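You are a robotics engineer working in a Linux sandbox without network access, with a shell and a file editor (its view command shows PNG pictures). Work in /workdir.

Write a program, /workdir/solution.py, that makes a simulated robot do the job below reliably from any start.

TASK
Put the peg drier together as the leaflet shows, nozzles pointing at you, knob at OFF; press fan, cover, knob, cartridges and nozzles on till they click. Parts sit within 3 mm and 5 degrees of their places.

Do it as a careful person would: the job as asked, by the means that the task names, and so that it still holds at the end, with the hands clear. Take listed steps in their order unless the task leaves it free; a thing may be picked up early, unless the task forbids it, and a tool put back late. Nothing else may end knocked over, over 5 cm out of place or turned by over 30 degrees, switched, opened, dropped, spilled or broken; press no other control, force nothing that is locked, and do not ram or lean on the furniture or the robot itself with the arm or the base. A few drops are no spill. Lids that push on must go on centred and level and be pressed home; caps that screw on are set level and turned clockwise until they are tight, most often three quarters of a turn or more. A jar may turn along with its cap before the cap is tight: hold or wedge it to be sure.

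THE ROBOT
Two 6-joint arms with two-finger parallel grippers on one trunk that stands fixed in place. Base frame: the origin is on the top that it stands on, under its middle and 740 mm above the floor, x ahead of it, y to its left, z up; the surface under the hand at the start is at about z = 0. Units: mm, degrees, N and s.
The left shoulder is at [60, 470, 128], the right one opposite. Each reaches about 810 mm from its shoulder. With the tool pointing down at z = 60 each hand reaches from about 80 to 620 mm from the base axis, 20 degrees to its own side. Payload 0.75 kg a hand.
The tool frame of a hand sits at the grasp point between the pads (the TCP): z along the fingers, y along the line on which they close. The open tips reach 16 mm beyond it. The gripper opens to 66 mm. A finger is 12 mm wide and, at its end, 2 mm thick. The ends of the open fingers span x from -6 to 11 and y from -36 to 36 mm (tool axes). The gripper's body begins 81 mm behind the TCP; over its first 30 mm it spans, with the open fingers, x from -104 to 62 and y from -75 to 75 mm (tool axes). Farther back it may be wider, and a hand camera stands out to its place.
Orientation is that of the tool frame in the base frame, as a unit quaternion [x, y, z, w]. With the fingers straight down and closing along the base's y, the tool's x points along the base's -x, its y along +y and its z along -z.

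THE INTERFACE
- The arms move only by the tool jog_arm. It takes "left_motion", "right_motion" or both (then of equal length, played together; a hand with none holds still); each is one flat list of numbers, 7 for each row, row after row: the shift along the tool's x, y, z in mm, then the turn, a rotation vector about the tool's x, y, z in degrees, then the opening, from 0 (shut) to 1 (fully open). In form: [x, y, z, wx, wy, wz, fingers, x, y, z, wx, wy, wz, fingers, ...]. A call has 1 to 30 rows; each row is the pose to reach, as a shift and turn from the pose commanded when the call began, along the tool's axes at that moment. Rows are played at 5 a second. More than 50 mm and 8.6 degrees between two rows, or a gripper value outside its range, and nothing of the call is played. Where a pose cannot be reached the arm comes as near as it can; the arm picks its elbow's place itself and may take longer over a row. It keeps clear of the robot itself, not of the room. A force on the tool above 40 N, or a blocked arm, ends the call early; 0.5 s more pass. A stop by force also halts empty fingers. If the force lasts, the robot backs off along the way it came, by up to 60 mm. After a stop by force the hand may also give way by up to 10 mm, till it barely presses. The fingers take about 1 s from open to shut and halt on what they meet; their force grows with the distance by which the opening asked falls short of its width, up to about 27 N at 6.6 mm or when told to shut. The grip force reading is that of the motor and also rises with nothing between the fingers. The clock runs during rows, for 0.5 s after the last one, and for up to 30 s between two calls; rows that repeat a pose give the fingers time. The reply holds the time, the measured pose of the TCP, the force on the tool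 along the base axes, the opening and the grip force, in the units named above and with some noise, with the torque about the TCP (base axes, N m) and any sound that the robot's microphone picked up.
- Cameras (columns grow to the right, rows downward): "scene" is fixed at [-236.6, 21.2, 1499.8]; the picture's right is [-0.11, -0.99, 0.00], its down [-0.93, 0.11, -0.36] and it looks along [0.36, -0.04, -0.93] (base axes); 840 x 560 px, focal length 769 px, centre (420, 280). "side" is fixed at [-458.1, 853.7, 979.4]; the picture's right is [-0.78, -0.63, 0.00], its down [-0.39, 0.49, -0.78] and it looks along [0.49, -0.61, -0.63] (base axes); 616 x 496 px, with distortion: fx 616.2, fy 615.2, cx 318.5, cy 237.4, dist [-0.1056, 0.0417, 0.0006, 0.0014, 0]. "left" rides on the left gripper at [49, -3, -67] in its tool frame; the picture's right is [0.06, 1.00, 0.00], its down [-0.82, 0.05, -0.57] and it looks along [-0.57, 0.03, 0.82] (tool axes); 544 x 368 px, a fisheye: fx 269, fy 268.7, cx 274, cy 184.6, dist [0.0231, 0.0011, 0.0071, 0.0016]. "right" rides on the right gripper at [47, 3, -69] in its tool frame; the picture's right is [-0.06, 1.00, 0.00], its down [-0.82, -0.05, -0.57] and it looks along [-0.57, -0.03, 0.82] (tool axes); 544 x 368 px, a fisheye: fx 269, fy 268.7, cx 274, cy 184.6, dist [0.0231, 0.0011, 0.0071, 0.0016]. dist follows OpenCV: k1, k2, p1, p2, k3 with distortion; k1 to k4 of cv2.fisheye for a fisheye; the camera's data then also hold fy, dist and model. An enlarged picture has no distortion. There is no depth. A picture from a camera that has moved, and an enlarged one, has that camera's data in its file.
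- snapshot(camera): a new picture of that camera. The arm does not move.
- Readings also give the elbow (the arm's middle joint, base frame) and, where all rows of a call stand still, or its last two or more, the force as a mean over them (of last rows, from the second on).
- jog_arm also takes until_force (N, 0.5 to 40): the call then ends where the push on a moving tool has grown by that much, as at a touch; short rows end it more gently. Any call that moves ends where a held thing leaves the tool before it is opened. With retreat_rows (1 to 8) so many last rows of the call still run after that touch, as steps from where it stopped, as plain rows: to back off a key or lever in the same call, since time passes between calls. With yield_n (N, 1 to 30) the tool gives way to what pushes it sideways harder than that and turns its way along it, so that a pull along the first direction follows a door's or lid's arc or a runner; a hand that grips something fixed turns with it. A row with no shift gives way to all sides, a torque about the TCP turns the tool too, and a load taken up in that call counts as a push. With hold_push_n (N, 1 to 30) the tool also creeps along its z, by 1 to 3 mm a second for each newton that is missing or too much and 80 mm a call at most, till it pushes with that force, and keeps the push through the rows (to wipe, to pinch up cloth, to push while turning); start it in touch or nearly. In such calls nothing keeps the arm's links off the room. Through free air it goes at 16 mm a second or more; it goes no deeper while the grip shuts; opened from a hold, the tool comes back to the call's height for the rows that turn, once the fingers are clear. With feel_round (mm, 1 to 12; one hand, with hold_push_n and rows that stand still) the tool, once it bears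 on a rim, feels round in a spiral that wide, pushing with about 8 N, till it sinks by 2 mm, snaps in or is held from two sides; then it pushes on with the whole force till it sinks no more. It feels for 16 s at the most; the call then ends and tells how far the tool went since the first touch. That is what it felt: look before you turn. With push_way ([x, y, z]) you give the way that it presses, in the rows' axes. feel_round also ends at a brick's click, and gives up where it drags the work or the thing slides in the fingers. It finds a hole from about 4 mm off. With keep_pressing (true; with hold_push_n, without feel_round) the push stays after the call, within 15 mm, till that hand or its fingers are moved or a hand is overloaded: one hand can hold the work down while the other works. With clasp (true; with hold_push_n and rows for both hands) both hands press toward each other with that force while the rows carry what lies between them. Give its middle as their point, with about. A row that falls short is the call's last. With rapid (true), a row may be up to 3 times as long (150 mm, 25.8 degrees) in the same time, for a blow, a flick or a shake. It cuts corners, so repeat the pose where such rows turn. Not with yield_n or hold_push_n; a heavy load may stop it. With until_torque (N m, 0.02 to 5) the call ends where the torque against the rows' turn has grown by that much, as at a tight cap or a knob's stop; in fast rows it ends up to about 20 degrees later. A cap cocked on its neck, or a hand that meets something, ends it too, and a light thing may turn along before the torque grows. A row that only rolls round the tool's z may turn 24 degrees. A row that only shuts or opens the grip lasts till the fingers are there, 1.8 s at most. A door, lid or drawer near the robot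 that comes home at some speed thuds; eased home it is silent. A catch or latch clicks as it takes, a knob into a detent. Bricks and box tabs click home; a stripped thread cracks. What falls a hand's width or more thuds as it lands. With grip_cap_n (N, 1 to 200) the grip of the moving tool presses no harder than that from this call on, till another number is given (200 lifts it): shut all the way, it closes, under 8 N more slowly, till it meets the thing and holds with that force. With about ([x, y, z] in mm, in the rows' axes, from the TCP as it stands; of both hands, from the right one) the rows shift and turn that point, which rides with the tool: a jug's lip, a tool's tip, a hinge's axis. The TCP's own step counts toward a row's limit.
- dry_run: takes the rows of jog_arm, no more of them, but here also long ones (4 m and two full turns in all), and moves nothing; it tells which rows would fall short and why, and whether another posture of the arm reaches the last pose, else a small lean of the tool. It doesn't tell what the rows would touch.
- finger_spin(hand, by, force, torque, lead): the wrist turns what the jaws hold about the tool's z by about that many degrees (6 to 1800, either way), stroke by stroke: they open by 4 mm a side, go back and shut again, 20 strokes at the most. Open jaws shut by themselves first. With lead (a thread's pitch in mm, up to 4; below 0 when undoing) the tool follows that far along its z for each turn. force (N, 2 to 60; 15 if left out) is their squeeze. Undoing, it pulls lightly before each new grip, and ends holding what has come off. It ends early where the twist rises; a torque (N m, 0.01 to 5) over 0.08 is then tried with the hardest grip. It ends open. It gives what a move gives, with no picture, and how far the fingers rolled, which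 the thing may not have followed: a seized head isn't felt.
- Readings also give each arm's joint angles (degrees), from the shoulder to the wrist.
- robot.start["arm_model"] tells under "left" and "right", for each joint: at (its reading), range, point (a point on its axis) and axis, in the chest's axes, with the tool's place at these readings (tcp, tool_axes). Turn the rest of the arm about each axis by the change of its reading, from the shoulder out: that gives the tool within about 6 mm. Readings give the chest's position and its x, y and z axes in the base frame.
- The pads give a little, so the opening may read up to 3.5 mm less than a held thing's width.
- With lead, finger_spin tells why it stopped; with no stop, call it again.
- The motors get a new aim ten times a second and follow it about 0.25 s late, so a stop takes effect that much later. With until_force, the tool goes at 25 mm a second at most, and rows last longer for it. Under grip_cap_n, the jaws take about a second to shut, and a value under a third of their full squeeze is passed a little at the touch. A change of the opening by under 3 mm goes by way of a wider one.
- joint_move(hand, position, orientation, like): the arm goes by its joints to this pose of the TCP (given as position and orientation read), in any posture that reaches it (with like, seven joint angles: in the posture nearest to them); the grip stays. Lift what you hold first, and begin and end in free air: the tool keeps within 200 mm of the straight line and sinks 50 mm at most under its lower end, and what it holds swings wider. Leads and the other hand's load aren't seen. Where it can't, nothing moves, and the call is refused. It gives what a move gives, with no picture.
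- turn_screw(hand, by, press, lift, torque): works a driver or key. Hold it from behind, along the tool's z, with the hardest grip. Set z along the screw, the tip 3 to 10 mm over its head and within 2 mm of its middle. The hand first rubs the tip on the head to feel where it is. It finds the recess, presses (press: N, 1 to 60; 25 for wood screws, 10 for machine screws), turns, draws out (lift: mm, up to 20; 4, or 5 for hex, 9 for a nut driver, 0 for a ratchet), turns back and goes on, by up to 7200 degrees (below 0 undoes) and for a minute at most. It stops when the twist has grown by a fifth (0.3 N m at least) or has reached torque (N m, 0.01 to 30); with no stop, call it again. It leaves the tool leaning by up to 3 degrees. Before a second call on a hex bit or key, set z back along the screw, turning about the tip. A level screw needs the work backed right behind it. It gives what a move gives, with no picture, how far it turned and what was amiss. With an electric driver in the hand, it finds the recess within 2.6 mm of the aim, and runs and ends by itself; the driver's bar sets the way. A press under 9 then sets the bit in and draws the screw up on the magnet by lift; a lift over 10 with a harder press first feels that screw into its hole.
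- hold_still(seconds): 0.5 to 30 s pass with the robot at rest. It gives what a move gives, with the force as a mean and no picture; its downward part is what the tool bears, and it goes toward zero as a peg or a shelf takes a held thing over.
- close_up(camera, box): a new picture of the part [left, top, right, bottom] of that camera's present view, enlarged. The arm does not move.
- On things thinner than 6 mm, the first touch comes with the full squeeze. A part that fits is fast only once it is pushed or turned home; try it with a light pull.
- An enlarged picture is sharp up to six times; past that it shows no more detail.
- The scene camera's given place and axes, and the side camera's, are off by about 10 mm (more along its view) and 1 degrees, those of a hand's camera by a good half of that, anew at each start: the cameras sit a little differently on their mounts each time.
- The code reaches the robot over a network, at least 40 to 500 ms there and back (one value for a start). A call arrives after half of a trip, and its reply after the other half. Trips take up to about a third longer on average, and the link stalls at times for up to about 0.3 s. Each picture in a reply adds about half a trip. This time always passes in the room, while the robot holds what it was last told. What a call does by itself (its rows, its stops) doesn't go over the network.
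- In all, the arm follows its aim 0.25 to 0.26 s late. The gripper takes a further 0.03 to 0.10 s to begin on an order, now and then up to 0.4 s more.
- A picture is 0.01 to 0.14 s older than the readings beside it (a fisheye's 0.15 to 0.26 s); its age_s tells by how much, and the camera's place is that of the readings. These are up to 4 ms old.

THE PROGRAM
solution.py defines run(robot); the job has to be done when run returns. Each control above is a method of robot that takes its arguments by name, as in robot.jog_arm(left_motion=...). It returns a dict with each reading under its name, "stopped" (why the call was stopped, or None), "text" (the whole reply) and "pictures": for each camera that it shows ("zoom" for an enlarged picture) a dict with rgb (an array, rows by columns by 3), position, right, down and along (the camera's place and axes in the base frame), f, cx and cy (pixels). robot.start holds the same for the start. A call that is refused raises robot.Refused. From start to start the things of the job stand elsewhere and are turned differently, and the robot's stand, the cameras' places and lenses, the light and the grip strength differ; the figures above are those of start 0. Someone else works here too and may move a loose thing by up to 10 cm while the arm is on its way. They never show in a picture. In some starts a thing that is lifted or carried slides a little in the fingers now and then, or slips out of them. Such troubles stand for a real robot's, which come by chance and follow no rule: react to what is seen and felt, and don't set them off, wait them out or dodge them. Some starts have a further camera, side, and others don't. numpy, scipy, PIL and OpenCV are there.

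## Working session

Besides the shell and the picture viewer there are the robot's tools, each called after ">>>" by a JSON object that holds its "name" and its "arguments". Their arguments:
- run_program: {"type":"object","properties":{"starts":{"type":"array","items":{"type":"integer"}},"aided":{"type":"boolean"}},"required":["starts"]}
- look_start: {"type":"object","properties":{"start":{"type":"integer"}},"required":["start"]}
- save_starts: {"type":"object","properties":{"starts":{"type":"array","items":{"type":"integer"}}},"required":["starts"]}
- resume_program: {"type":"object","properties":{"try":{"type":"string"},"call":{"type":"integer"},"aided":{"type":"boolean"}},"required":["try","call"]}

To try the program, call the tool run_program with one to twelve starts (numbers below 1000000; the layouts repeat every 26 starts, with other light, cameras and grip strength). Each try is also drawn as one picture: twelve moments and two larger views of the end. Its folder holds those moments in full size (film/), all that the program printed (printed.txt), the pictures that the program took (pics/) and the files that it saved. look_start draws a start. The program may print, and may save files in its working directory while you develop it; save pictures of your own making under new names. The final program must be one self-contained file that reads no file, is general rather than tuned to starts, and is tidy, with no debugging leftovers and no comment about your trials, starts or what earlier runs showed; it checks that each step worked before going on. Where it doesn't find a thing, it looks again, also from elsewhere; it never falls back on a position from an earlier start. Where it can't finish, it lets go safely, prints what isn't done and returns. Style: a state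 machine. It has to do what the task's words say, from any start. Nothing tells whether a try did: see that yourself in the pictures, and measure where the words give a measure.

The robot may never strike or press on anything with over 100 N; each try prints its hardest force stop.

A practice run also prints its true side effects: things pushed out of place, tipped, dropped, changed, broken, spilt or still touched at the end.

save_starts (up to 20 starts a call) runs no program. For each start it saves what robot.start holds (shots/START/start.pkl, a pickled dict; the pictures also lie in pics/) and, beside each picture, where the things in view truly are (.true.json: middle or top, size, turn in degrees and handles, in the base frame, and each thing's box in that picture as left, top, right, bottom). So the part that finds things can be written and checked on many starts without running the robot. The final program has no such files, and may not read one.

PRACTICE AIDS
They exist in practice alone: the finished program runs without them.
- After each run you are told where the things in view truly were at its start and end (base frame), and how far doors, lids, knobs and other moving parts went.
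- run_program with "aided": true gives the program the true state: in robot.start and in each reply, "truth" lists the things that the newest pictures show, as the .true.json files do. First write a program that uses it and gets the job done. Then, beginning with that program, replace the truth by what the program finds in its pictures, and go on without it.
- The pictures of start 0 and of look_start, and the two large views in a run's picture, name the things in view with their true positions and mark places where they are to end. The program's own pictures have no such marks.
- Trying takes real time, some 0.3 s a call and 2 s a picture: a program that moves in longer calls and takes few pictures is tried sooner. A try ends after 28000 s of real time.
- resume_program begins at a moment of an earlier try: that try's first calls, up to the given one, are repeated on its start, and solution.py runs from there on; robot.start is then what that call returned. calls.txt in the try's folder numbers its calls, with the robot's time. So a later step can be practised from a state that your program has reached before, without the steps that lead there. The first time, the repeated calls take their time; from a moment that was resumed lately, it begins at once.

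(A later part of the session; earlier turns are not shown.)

View /workdir/runs/027_start226/film.png

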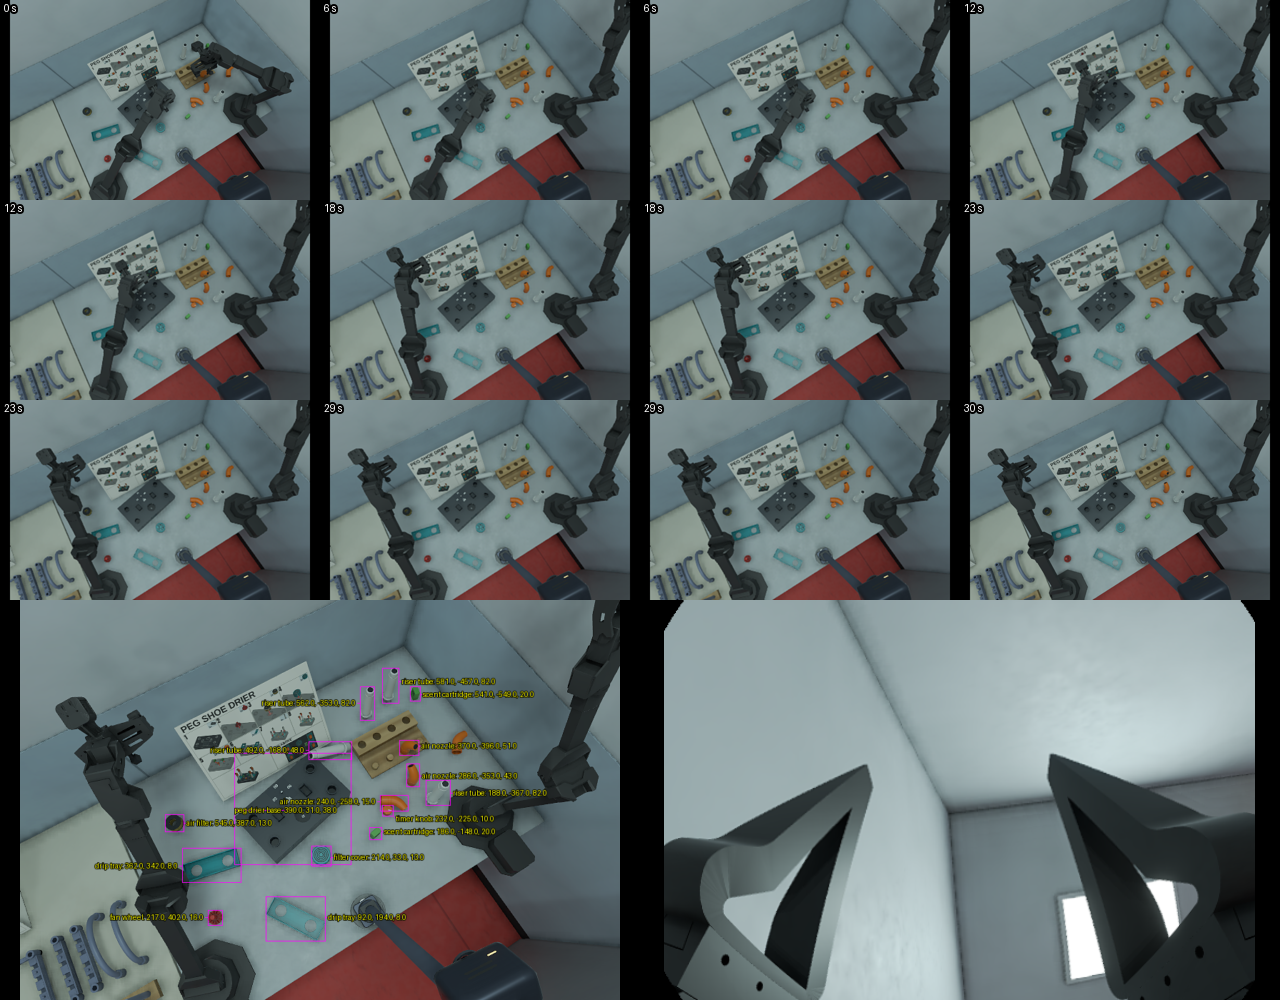

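```bash
cd /workdir; ls runs/027_start226 runs/027_start226/film runs/027_start226/pics; cat runs/027_start226/calls.txt | cut -c1-330
```

```text
runs/027_start226:
calls.txt
film
film.png
pics
printed.txt
solution.py

runs/027_start226/film:
00_0s.png
01_6s.png
02_6s.png
03_12s.png
04_12s.png
05_18s.png
06_18s.png
07_23s.png
08_23s.png
09_29s.png
10_29s.png
11_30s.png

runs/027_start226/pics:
000_left.json
000_left.png
000_right.json
000_right.png
000_scene.json
000_scene.png
000_side.json
000_side.png
030_zoom.json
030_zoom.png
031_zoom.json
031_zoom.png
032_zoom.json
032_zoom.png
033_zoom.json
033_zoom.png
034_zoom.json
034_zoom.png
035_zoom.json
035_zoom.png
036_zoom.json
036_zoom.png
037_zoom.json
037_zoom.png
038_zoom.json
038_zoom.png
1 0.9 s joint_move
2 1.7 s joint_move
3 6.5 s jog_arm
4 7.2 s joint_move
5 9.4 s jog_arm
6 10.3 s joint_move
7 11.1 s joint_move
8 12.0 s joint_move
9 12.8 s joint_move
10 15.3 s jog_arm
11 16.2 s joint_move
12 16.9 s joint_move
13 17.7 s joint_move
14 18.5 s joint_move
15 20.5 s jog_arm
16 21.4 s joint_move
17 22.2 s joint_move
18 23.0 s joint_move
19 23.8 s joint_move
20 25.5 s jog_arm
21 26.3 s joint_move
22 27.1 s joint_move
23 27.9 s joint_move
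24 28.6 s joint_move
25 28.9 s close_up
26 29.1 s close_up
27 29.3 s close_up
28 29.5 s close_up
29 29.7 s close_up
30 29.9 s close_up
31 30.0 s close_up
32 30.2 s close_up
33 30.4 s close_up
```

```bash
cd /workdir && cat src/d_arm.py
```

```text
# ---------------------------------------------------------------- the arms

SHOULDERS = {"left": (60, 470, 128), "right": (60, -470, 128)}
ELBOW, FOREARM, HAND = (59.55, 0, 300), 300.0, 199.8
LOWEST = np.array([-110, -70, 20, -150, 10, -168.0])
HIGHEST = np.array([110, 66, 160, 150, 120, 168.0])
STOWED = np.array([0, -12, 38, 0, 30, 0.0])
SWUNG_IN = {"left": np.array([-60, 25, 30, 0, 20, 0.0]), "right": np.array([60, 25, 30, 0, 20, 0.0])}
FRICTION = np.array([0.11, 0.05, 0.1, 0.14, 0.19, 0.12])
FRICTION_PER_LOAD = np.array([0, 0.72, 0.5, 0, 0.3, 0])
LEAST_REVERSAL = np.array([0.06, 0.3, 0.3, 0.25, 0.25, 0.2])
STIFFNESS = np.array([1100, 6900, 5900, 1200, 1300, 1000.0])
FULL_OPENING = 66.0
PAD = 10.0
PAD_POINT = np.array([0, 0, PAD])

FINGER = np.array([[16, -2, 8, 0, 2], [-42, -24, 24, 5, 27], [-56, -29, 27, 7, 27], [-74, -21, 18, 7, 27.0]])
UPPER_ARM = [block((-25, 25), (-25, 25), (130, 315))]
LOWER_ARM = [block((-45, 45), (-48, 48), (-30, 100)), block((-28, 28), (-28, 28), (90, 180)),
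             block((-45, 45), (-48, 48), (170, 330))]
GRIPPER = [block((-22, 28), (-76, 76), (-105, -72)), block((-40, 14), (-24, 24), (-135, -85)),
           block((-118, -62), (-23, 23), (-138, -93)), block((-65, -40), (-15, 15), (-135, -110)),
           block((38, 64), (-16, 16), (-98, -72)), block((-35, 35), (-40, 40), (-220, -135))]
LINK_BEADS = [np.vstack([solid.beads() for solid in link]) + [0, 0, 0, 4] for link in (UPPER_ARM, LOWER_ARM, GRIPPER)]


def finger_points(opening, way):
    """Points on the surface of one finger; FINGER holds its sections as z, x from, x to, y from, y to."""
    heights = np.array([16, 10, 2, -8, -19, -30, -42, -56, -74])
    sections = np.array([np.interp(-heights, -FINGER[:, 0], column) for column in FINGER.T]).T
    return np.array([(x, way * (opening / 2 + y), z) for z, x0, x1, y0, y1 in sections
                     for x in (x0, (x0 + x1) / 2, x1) for y in (y0, y1)])


def hand_beads(opening):
    points = np.vstack([finger_points(opening, way) for way in (-1, 1)])
    return np.vstack([LINK_BEADS[2], np.column_stack([points, np.zeros(len(points))])])


def links(foot, joints):
    """The poses of upper arm, forearm and tool."""
    waist, shoulder, elbow, roll, pitch, spin = np.moveaxis(joints, -1, 0)
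    upper = foot @ turn(Z, waist) @ turn(Y, shoulder)
    lower = upper @ shift(*ELBOW) @ turn(Y, elbow)
    return upper, lower, lower @ shift(z=FOREARM) @ turn(Z, roll) @ turn(Y, pitch) @ turn(Z, spin) @ shift(z=HAND)


def solve(foot, tool):
    """The joint angles for tool poses; not a number where the arm is too short."""
    tool = inv(foot) @ tool
    x, y, z = np.moveaxis(place_of(tool) - HAND * tool[..., :3, Z], -1, 0)
    upper, crook, out = norm(np.array(ELBOW)), np.arctan2(ELBOW[X], ELBOW[Z]), np.hypot(x, y)
    cosine = (out ** 2 + z ** 2 - upper ** 2 - FOREARM ** 2) / (2 * upper * FOREARM)
    bend = np.arccos(np.where(np.abs(cosine) <= 1, cosine, np.nan))
    lean = np.arctan2(out, z) - np.arctan2(FOREARM * np.sin(bend), upper + FOREARM * np.cos(bend))
    waist, shoulder, elbow = np.degrees([np.arctan2(y, x), lean - crook, bend + crook])
    wrist = turn(Y, -shoulder - elbow) @ turn(Z, -waist) @ tool
    roll, spin = np.arctan2(wrist[..., Y, Z], wrist[..., X, Z]), np.arctan2(wrist[..., Z, Y], -wrist[..., Z, X])
    return np.stack([waist, shoulder, elbow, np.degrees(roll), tilt_of(wrist), np.degrees(spin)], -1)


def slack(joints):
    """How far the joints are from a limit, or the wrist from the waist's axis; negative if not allowed."""
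    wrist_out = np.sin(np.radians(joints[..., 1] + 11)) + np.sin(np.radians(joints[..., 1] + joints[..., 2]))
    room = np.minimum(np.minimum(joints - LOWEST, HIGHEST - joints).min(-1), 100 * (wrist_out - 0.3))
    return np.nan_to_num(room, nan=-99.0)


def sag_of(joints):
    """How far gravity pulls each joint past its command."""
    shoulder, elbow, roll, pitch = np.radians(joints[1:5])
    upper, lower = np.sin(shoulder + 0.2), np.sin(shoulder + elbow)
    hand = lower * np.cos(pitch) + np.cos(shoulder + elbow) * np.sin(pitch) * np.cos(roll)
    return np.array([0, 0.655 * upper + 0.635 * lower + 0.05 * hand, 0.52 * lower + 0.06 * hand, 0, 0.25 * hand, 0])


def sweep(turns):
    """About how far any point of the arm moves at the most when the joints turn by these angles."""
    return np.radians(np.abs(turns)) @ [500, 500, 400, 180, 200, 100]


def between(start, end, spacing):
    return np.linspace(start, end, 2 + int(sweep(end - start) / spacing))


class Setback(Exception):
    """A step did not work; the job looks again and plans anew."""


class Arm:
    """One arm with its gripper and camera.

    `reading`, `aim` and commands are in the robot's own terms; `joints` and `tool` are corrected by the
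    calibration, which is `foot`, `offsets` and `mount`. Straight moves stop short of the solids in `bounds`.
    """

    def __init__(self, robot, side):
        self.robot, self.side = robot, side
        self.nominal = self.foot = shift(*SHOULDERS[side])
        self.offsets, self.mount = np.zeros(6), np.eye(4)
        self.held, self.grasp, self.grip, self.bounds = None, None, 1.0, []
        self.ways, self.bias, self.clicked = np.zeros(6), np.zeros(6), False
        self.note(robot.start)
        self.aim = self.reading
        self.lens = robot.start["pictures"][side]
        self.white, self.bracket = white_of(self.lens), inv(self.reading) @ camera_pose(self.lens)

    def note(self, reply):
        self.reading = shift(*reply[f"{self.side}_position"])
        self.reading[:3, :3] = Rotation.from_quat(reply[f"{self.side}_orientation"]).as_matrix()
        self.opening, self.angles = reply[f"{self.side}_opening"], reply[f"{self.side}_joint angles"]
        for sound in re.findall(r"\b(snap|click|pop)\b", reply["text"]):
            self.clicked = sound != "pop"

    def solve(self, tool):
        return solve(self.foot, tool)

    def tool_at(self, joints):
        return links(self.foot, joints)[2]

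    @property
    def joints(self):
        return solve(self.nominal, self.reading) + self.offsets

    @property
    def command(self):
        return solve(self.nominal, self.aim) + self.offsets

    @property
    def tool(self):
        return self.tool_at(self.joints)

    @property
    def camera(self):
        """The camera's pose in the tool frame."""
        return self.bracket @ self.mount

    @property
    def carried(self):
        """The held part, where it is now."""
        return Thing(self.held.model, self.tool @ self.grasp)

    def slopes(self, point):
        """How a point of the tool moves with each joint, in mm a degree."""
        places = carry(self.tool_at(self.joints + 0.01 * np.eye(7, 6)), [point])[:, 0]
        return (places[:6] - places[6]).T / 0.01

    def fingers(self):
        return [Solid(finger_points(self.opening, way)).at(self.tool) for way in (-1, 1)]

    def solids(self, joints=None):
        poses = links(self.foot, self.joints if joints is None else joints)
        fingers = [Solid(finger_points(self.opening, way)) for way in (-1, 1)]
        bodies = UPPER_ARM, LOWER_ARM, GRIPPER + fingers
        return [solid.at(pose) for body, pose in zip(bodies, poses) for solid in body]

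    def gaps(self, joints, solids, opening=None, load=None, limit=30):
        """The room round the arm in each of the postures, with the beads of a load given in the tool frame."""
        hand = hand_beads(self.opening if opening is None else opening)
        beads = [*LINK_BEADS[:2], hand if load is None else np.vstack([hand, load])]
        centres = np.concatenate([carry(pose, b[:, :3]) for pose, b in zip(links(self.foot, joints), beads)], -2)
        return clearance(centres, np.concatenate([b[:, 3] for b in beads]), solids, limit)

    def load(self):
        if self.held is None:
            return None
        beads = self.held.model.beads
        return np.column_stack([carry(self.grasp, beads[:, :3]), beads[:, 3]])

    def pixels(self, points):
        """Where the hand's camera shows points that are given in the tool frame."""
        local = carry(inv(self.camera), points)
        angles = np.arctan2(norm(local[:, :2]), local[:, Z])[:, None]
        return unit(local[:, :2]) * angles * self.lens["f"] + [self.lens["cx"], self.lens["cy"]]

    def sees(self, points, solids):
        """Which points the hand's camera sees past the solids; both are given in the tool frame."""
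        pixels, size = self.pixels(points), np.array(self.lens["rgb"].shape[1::-1])
        hidden = np.any([solid.hides(place_of(self.camera), points, 2) for solid in solids], 0)
        return ((pixels > 15) & (pixels < size - 15)).all(1) & ~hidden

    def look(self, points):
        """An enlarged picture that holds the given points, taken once the arm has come to rest."""
        self.note(self.robot.hold_still(seconds=0.5))
        picture = close_up(self.robot, self.side, self.pixels(carry(inv(self.tool), points)))
        view = View.of(picture, self.tool @ self.camera, self.white)
        view.screens = self.fingers()
        return view

    def rows(self, commands):
        """The rows of a call that commands these postures."""
        poses = links(self.nominal, np.asarray(commands) - self.offsets)[2]
        return poses, np.column_stack([motion_of(inv(self.aim) @ poses), np.full(len(poses), self.grip)])

    def jog(self, commands):
        jog_together({self: commands})

    def take_aim(self, command):
        """Gives a command outright; jogs count from the commanded pose, which the readings do not tell."""
        aim = links(self.nominal, command - self.offsets)[2]
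        turned = Rotation.from_matrix(aim[:3, :3]).as_quat().tolist()
        with suppress(self.robot.Refused):
            self.note(self.robot.joint_move(hand=self.side, position=place_of(aim).tolist(), orientation=turned,
                                            like=self.angles))
            self.aim, self.bias = aim, np.zeros(6)

    def settle(self):
        """Takes back any push, leaving the tool where it is."""
        self.bias = np.zeros(6)
        self.take_aim(self.command_for(self.joints, 0))

    def command_for(self, joints, ways, torques=0.0):
        """The command that takes the joints to a posture along these ways, against gravity, friction and torques."""
        load = torques / STIFFNESS - sag_of(joints)
        return joints + self.bias + load + ways * (FRICTION + FRICTION_PER_LOAD * np.abs(load))

    def learn(self, before):
        """Corrects the commands' bias by what the joints did in a move through free air."""
        surplus = self.command - self.command_for(self.joints, self.ways)
        telling = ((self.joints - before) * self.ways > 0.2) | (surplus * self.ways > 0)
        self.bias += 0.7 * telling * surplus.clip(-0.7, 0.7)

    def play(self, commands):
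        """Plays commanded postures, adding rows where a step is too long for one."""
        rows = [self.command]
        for end in commands:
            tools = self.tool_at(np.linspace(rows[-1], end, 11))
            steps = 10 * motion_of(inv(tools[:-1]) @ tools[1:])
            count = 1 + int(max(norm(steps[:, :3]).max() / 47, norm(steps[:, 3:]).max() / 8.2))
            rows += list(np.linspace(rows[-1], end, count + 1)[1:])
        rows = np.array(rows[1:])
        while len(rows):
            count = np.sum(np.maximum.accumulate(norm(self.rows(rows[:30])[1][:, 3:6])) < 165)
            self.jog(rows[:count])
            rows = rows[count:]

    def follow(self, path):
        """Takes the joints through the postures in free air."""
        commands, before = [], self.joints
        for last, joints in zip([before, *path], path):
            self.ways = np.where(np.abs(joints - last) > 0.1, np.sign(joints - last), self.ways)
            commands += [self.command_for(joints, self.ways)]
        self.play(commands)
        self.learn(before)
        if norm(motion_of(inv(self.tool_at(path[-1])) @ self.tool) * [1, 1, 1, 3, 3, 3]) > 45:
            raise Setback(f"the {self.side} arm did not get where it was sent")

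    def line(self, goal, step=15.0, least=1.0):
        """Moves the tool straight toward the goal, by `step` mm a row; there must be room for the least share."""
        start = self.tool
        motion = motion_of(inv(start) @ goal)
        count = 1 + int(max(norm(motion[:3]), 4 * norm(motion[3:])) / step)
        path = self.solve(start @ pose_of(motion * np.linspace(0, 1, count + 1)[:, None]))
        gaps = self.gaps(np.nan_to_num(path), self.bounds)
        free = np.cumprod((slack(path) > -4)[1:] & (gaps[1:] > min(gaps[0] - 1, -4)))
        if free.mean() < least:
            raise Setback(f"the {self.side} arm has no room for a straight move")
        self.follow(path[1:1 + free.sum()])

    def reachable(self, tool):
        """The posture for a pose of the tool that is close by."""
        joints = self.solve(tool)
        if not np.abs(joints - self.joints).max() < 45:
            raise Setback(f"the {self.side} arm cannot reach its aim")
        return joints

    def glide(self, command, point, step):
        """Changes the command evenly, by `step` mm a row at a point of the tool."""
        count = 1 + int(norm(self.slopes(point) @ (command - self.command)) / step)
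        self.play(np.linspace(self.command, command, count + 1)[1:])

    def ease(self, goal, point):
        """A short move in free air that puts a point of the tool in its place, sparing the joints small reversals."""
        joints, slopes = self.joints, self.slopes(point)
        steps = self.reachable(goal) - joints
        idle = np.abs(steps) < np.where(np.sign(steps) == self.ways, 0.03, LEAST_REVERSAL)
        missing, free = slopes @ (steps * idle), slopes * ~idle
        steps = steps * ~idle + np.linalg.solve(free.T @ free + np.eye(6), free.T @ missing)
        self.ways = np.where(idle, self.ways, np.sign(steps))
        self.glide(np.where(idle, self.command, self.command_for(joints + steps, self.ways)), point, 6)
        self.learn(joints)

    def miss(self, goal, point):
        """How far a point of the tool is from where it would be at the goal."""
        return (carry(self.tool, [point]) - carry(goal, [point]))[0]

    def home_in(self, goal, point, way, tolerance):
        """Nears the goal along the way in ever shorter steps, till a point of the tool is on the line to it."""
        for distance in (11, 7, 5, 3.5, 2.5):
            self.ease(shift(*-distance * way) @ goal, point)
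            if distance <= 7 and norm(np.cross(self.miss(goal, point), way)) < tolerance:
                break

    def lower(self, depth):
        """Shifts the command straight down."""
        self.glide(self.reachable(shift(z=-depth) @ self.tool_at(self.command)), np.zeros(3), 2.5)

    def press(self, goal, point, force):
        """Commands what it takes to bear straight down at a point of the tool, with the tool at the goal."""
        torques = -force * np.degrees(self.slopes(point)[Z])
        loaded = np.abs(torques) > 30 * abs(force)
        self.ways = np.where(loaded, np.sign(torques), self.ways)
        self.glide(self.command_for(self.reachable(goal), loaded * self.ways, torques), point, 3)

    def drag(self, goal, force):
        """The commands that take the tool to a goal close by while the pads bear with a force."""
        joints = self.reachable(goal)
        self.ways = np.where(np.abs(joints - self.joints) > 0.1, np.sign(joints - self.joints), 0)
        command = self.command_for(joints, self.ways, np.degrees(force @ self.slopes(PAD_POINT)))
        return np.linspace(self.command, command, 4)[1:]

    def route(self, goal, solids):
        """The shortest way to a posture, over a few in between; it may be narrow only near its ends."""
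        start, load = self.joints, self.load()
        ends = np.array([start, goal])
        end_gaps = self.gaps(ends, solids, load=load) - 2
        lifts = [end - [0, lift, 0, 0, 0, 0] for end in (start, goal) for lift in (8, 18, 35)]
        random = np.random.default_rng(0)
        for count, widening, room in ((0, 0.15, 22), (40, 0.15, 22), (120, 0.07, 16), (160, 0.03, 10), (200, 0, 6)):
            shares = random.uniform(-0.25, 1.25, size=(count, 6)).clip(0, 1)
            shares[::3] = random.integers(2, size=(len(shares[::3]), 1))
            strays = random.normal(size=(count, 6)) * [15, 15, 20, 15, 20, 15] - [0, 15, 10, 0, 0, 0]
            mixes = start + shares * (goal - start) + strays * random.uniform(0.3, 1.1, size=(count, 1))
            stops = np.vstack([lifts, mixes])
            stops = np.vstack([start, goal, stops[(self.gaps(stops, solids, load=load) > 10) & (slack(stops) > 0)]])
            lengths, checked = norm((stops[:, None] - stops) * [1, 1, 1, 0.5, 0.5, 0.3]) + 10, set()
            for _ in range(200):
                total, before = dijkstra(lengths, indices=0, return_predecessors=True)
                if np.isinf(total[1]):
                    break
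                order = [1]
                while order[0] != 0:
                    order.insert(0, before[order[0]])
                for a, b in set(zip(order, order[1:])) - checked:
                    way = between(stops[a], stops[b], 20)
                    need = (end_gaps + widening * sweep(way[:, None] - ends)).min(1).clip(None, room)
                    if (self.gaps(way, solids, load=load) < need).any():
                        lengths[a, b] = lengths[b, a] = 0
                        break
                    checked.add((a, b))
                else:
                    return stops[order]
        raise Setback(f"no clear way for the {self.side} arm")

    def travel(self, goal, solids):
        """Moves to a posture by a clear way, starting and stopping gently."""
        if slack(goal) < -4:
            raise Setback(f"the {self.side} arm cannot reach its aim")
        stops = self.route(goal, solids)
        dense = np.vstack([between(a, b, 8) for a, b in zip(stops, stops[1:])])
        poses = self.tool_at(dense)
        steps = motion_of(inv(poses[:-1]) @ poses[1:])
        paces = np.maximum(norm(steps[:, :3]) / 36, norm(steps[:, 3:]) / 7)
        clock = np.append(0, np.maximum(paces, np.abs(np.diff(dense, axis=0)).max(1) / 9).cumsum())
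        count = int(clock[-1]) + 3
        speeds = np.minimum(1, np.minimum(np.arange(1, count + 1), np.arange(count, 0, -1)) / 3)
        times = speeds.cumsum() / speeds.sum() * clock[-1]
        self.bias = np.zeros(6)
        self.follow(np.array([np.interp(times, clock, column) for column in dense.T]).T)
        if np.abs(self.bias).max() > 0.45:
            self.take_aim(self.command)

    def back_off(self, solids):
        """Draws the hand out of a tight place, straight up or along the fingers."""
        options = np.array([shift(z=50) @ self.tool] + ([] if self.held else [self.tool @ shift(z=-50)]))
        options = options[slack(self.solve(options)) > -4]
        gap, *gaps = self.gaps(np.vstack([self.joints, self.solve(options)]), solids, load=self.load())
        if gap < min(12, max(gaps, default=-np.inf) + 2):
            self.line(options[np.argmax(gaps)], 8)

        self.grip = float(np.clip(opening / FULL_OPENING, 0, 1))
        self.jog([self.command] * 2)


def jog_together(commands):
    """Plays commanded postures for one arm, or as many for each of both, in one call."""
    plans = {arm: arm.rows(postures) for arm, postures in commands.items()}
    motions = {f"{arm.side}_motion": rows.ravel().round(3).tolist() for arm, (_, rows) in plans.items()}
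    reply = next(iter(plans)).robot.jog_arm(**motions)
    for arm, (poses, _) in plans.items():
        arm.note(reply)
        arm.aim, arm.bias = (arm.reading, np.zeros(6)) if reply["stopped"] else (poses[-1], arm.bias)
    if reply["stopped"]:
        raise Setback(reply["stopped"])
    if "out of reach" in reply["text"]:
        raise Setback("a pose was out of reach")


def close_up(robot, camera, pixels):
    """An enlarged picture of the part of a camera's view that holds the given pixels."""
    size = np.array(robot.start["pictures"][camera]["rgb"].shape[1::-1])
    low, high = pixels.min(0).clip(0, size - 60), pixels.max(0).clip(60, size)
    spare = np.maximum(60 - (high - low), 0) / 2
    box = np.append(low - spare, high + spare).round().astype(int).tolist()
    return robot.close_up(camera=camera, box=box)["pictures"]["zoom"]


def scene_view(robot, scale=0.8):
    """Enlarged pictures of the table from the scene camera, joined into one that looks straight down."""
    wide = robot.start["pictures"]["scene"]
    camera = View.of(wide, camera_pose(wide), white_of(wide))
    space = block((-130, 780), (-680, 640), (0, 170)).corners
    ground = np.array([camera.point_at(pixel, 0) for pixel in camera.pixels(space)])
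    left, far, size = ground[:, Y].max(), ground[:, X].max(), (np.ptp(ground, axis=0)[[Y, X]] / scale).astype(int)
    grid = np.mgrid[:size[1], :size[0]].astype(np.float32) * scale
    spots = camera.pixels(np.dstack([far - grid[0], left - grid[1], 0 * grid[0]]))
    pixels = camera.pixels(space).clip(0, camera.size)
    zoom = np.clip(camera.depths(np.array([300, 0, 0])) / camera.f / scale, 1.5, 3.5)
    counts = np.ceil(np.ptp(pixels, axis=0) / camera.size * zoom - 0.2).astype(int)
    cuts = [np.linspace(low, high, count + 1) for low, high, count in zip(pixels.min(0), pixels.max(0), counts)]
    rgb = sample(wide["rgb"], spots) * 0
    for (x0, x1), (y0, y1) in product(*(zip(cut, cut[1:]) for cut in cuts)):
        inside = cv2.inRange(spots, (x0 - 0.5, y0 - 0.5), (x1 - 0.5, y1 - 0.5)) > 0
        if inside.mean() > 0.002:
            tile = close_up(robot, "scene", np.array([(x0 - 3, y0 - 3), (x1 + 3, y1 + 3)]))
            within = (spots[inside] - camera.centre) * tile["f"] / camera.f + [tile["cx"] - 0.5, tile["cy"] - 0.5]
            full = np.zeros_like(spots)
            full[inside] = within
            rgb[inside] = sample(tile["rgb"], full)[inside]
    picture = {"rgb": rgb, "known": rgb.any(2, keepdims=True), "f": camera.eye[Z] / scale,
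               "cx": (left - camera.eye[Y]) / scale + 0.5, "cy": (far - camera.eye[X]) / scale + 0.5}
    return View.of(picture, shift(*camera.eye) @ turn(Z, -90) @ turn(X, 180), white_of(wide))
```

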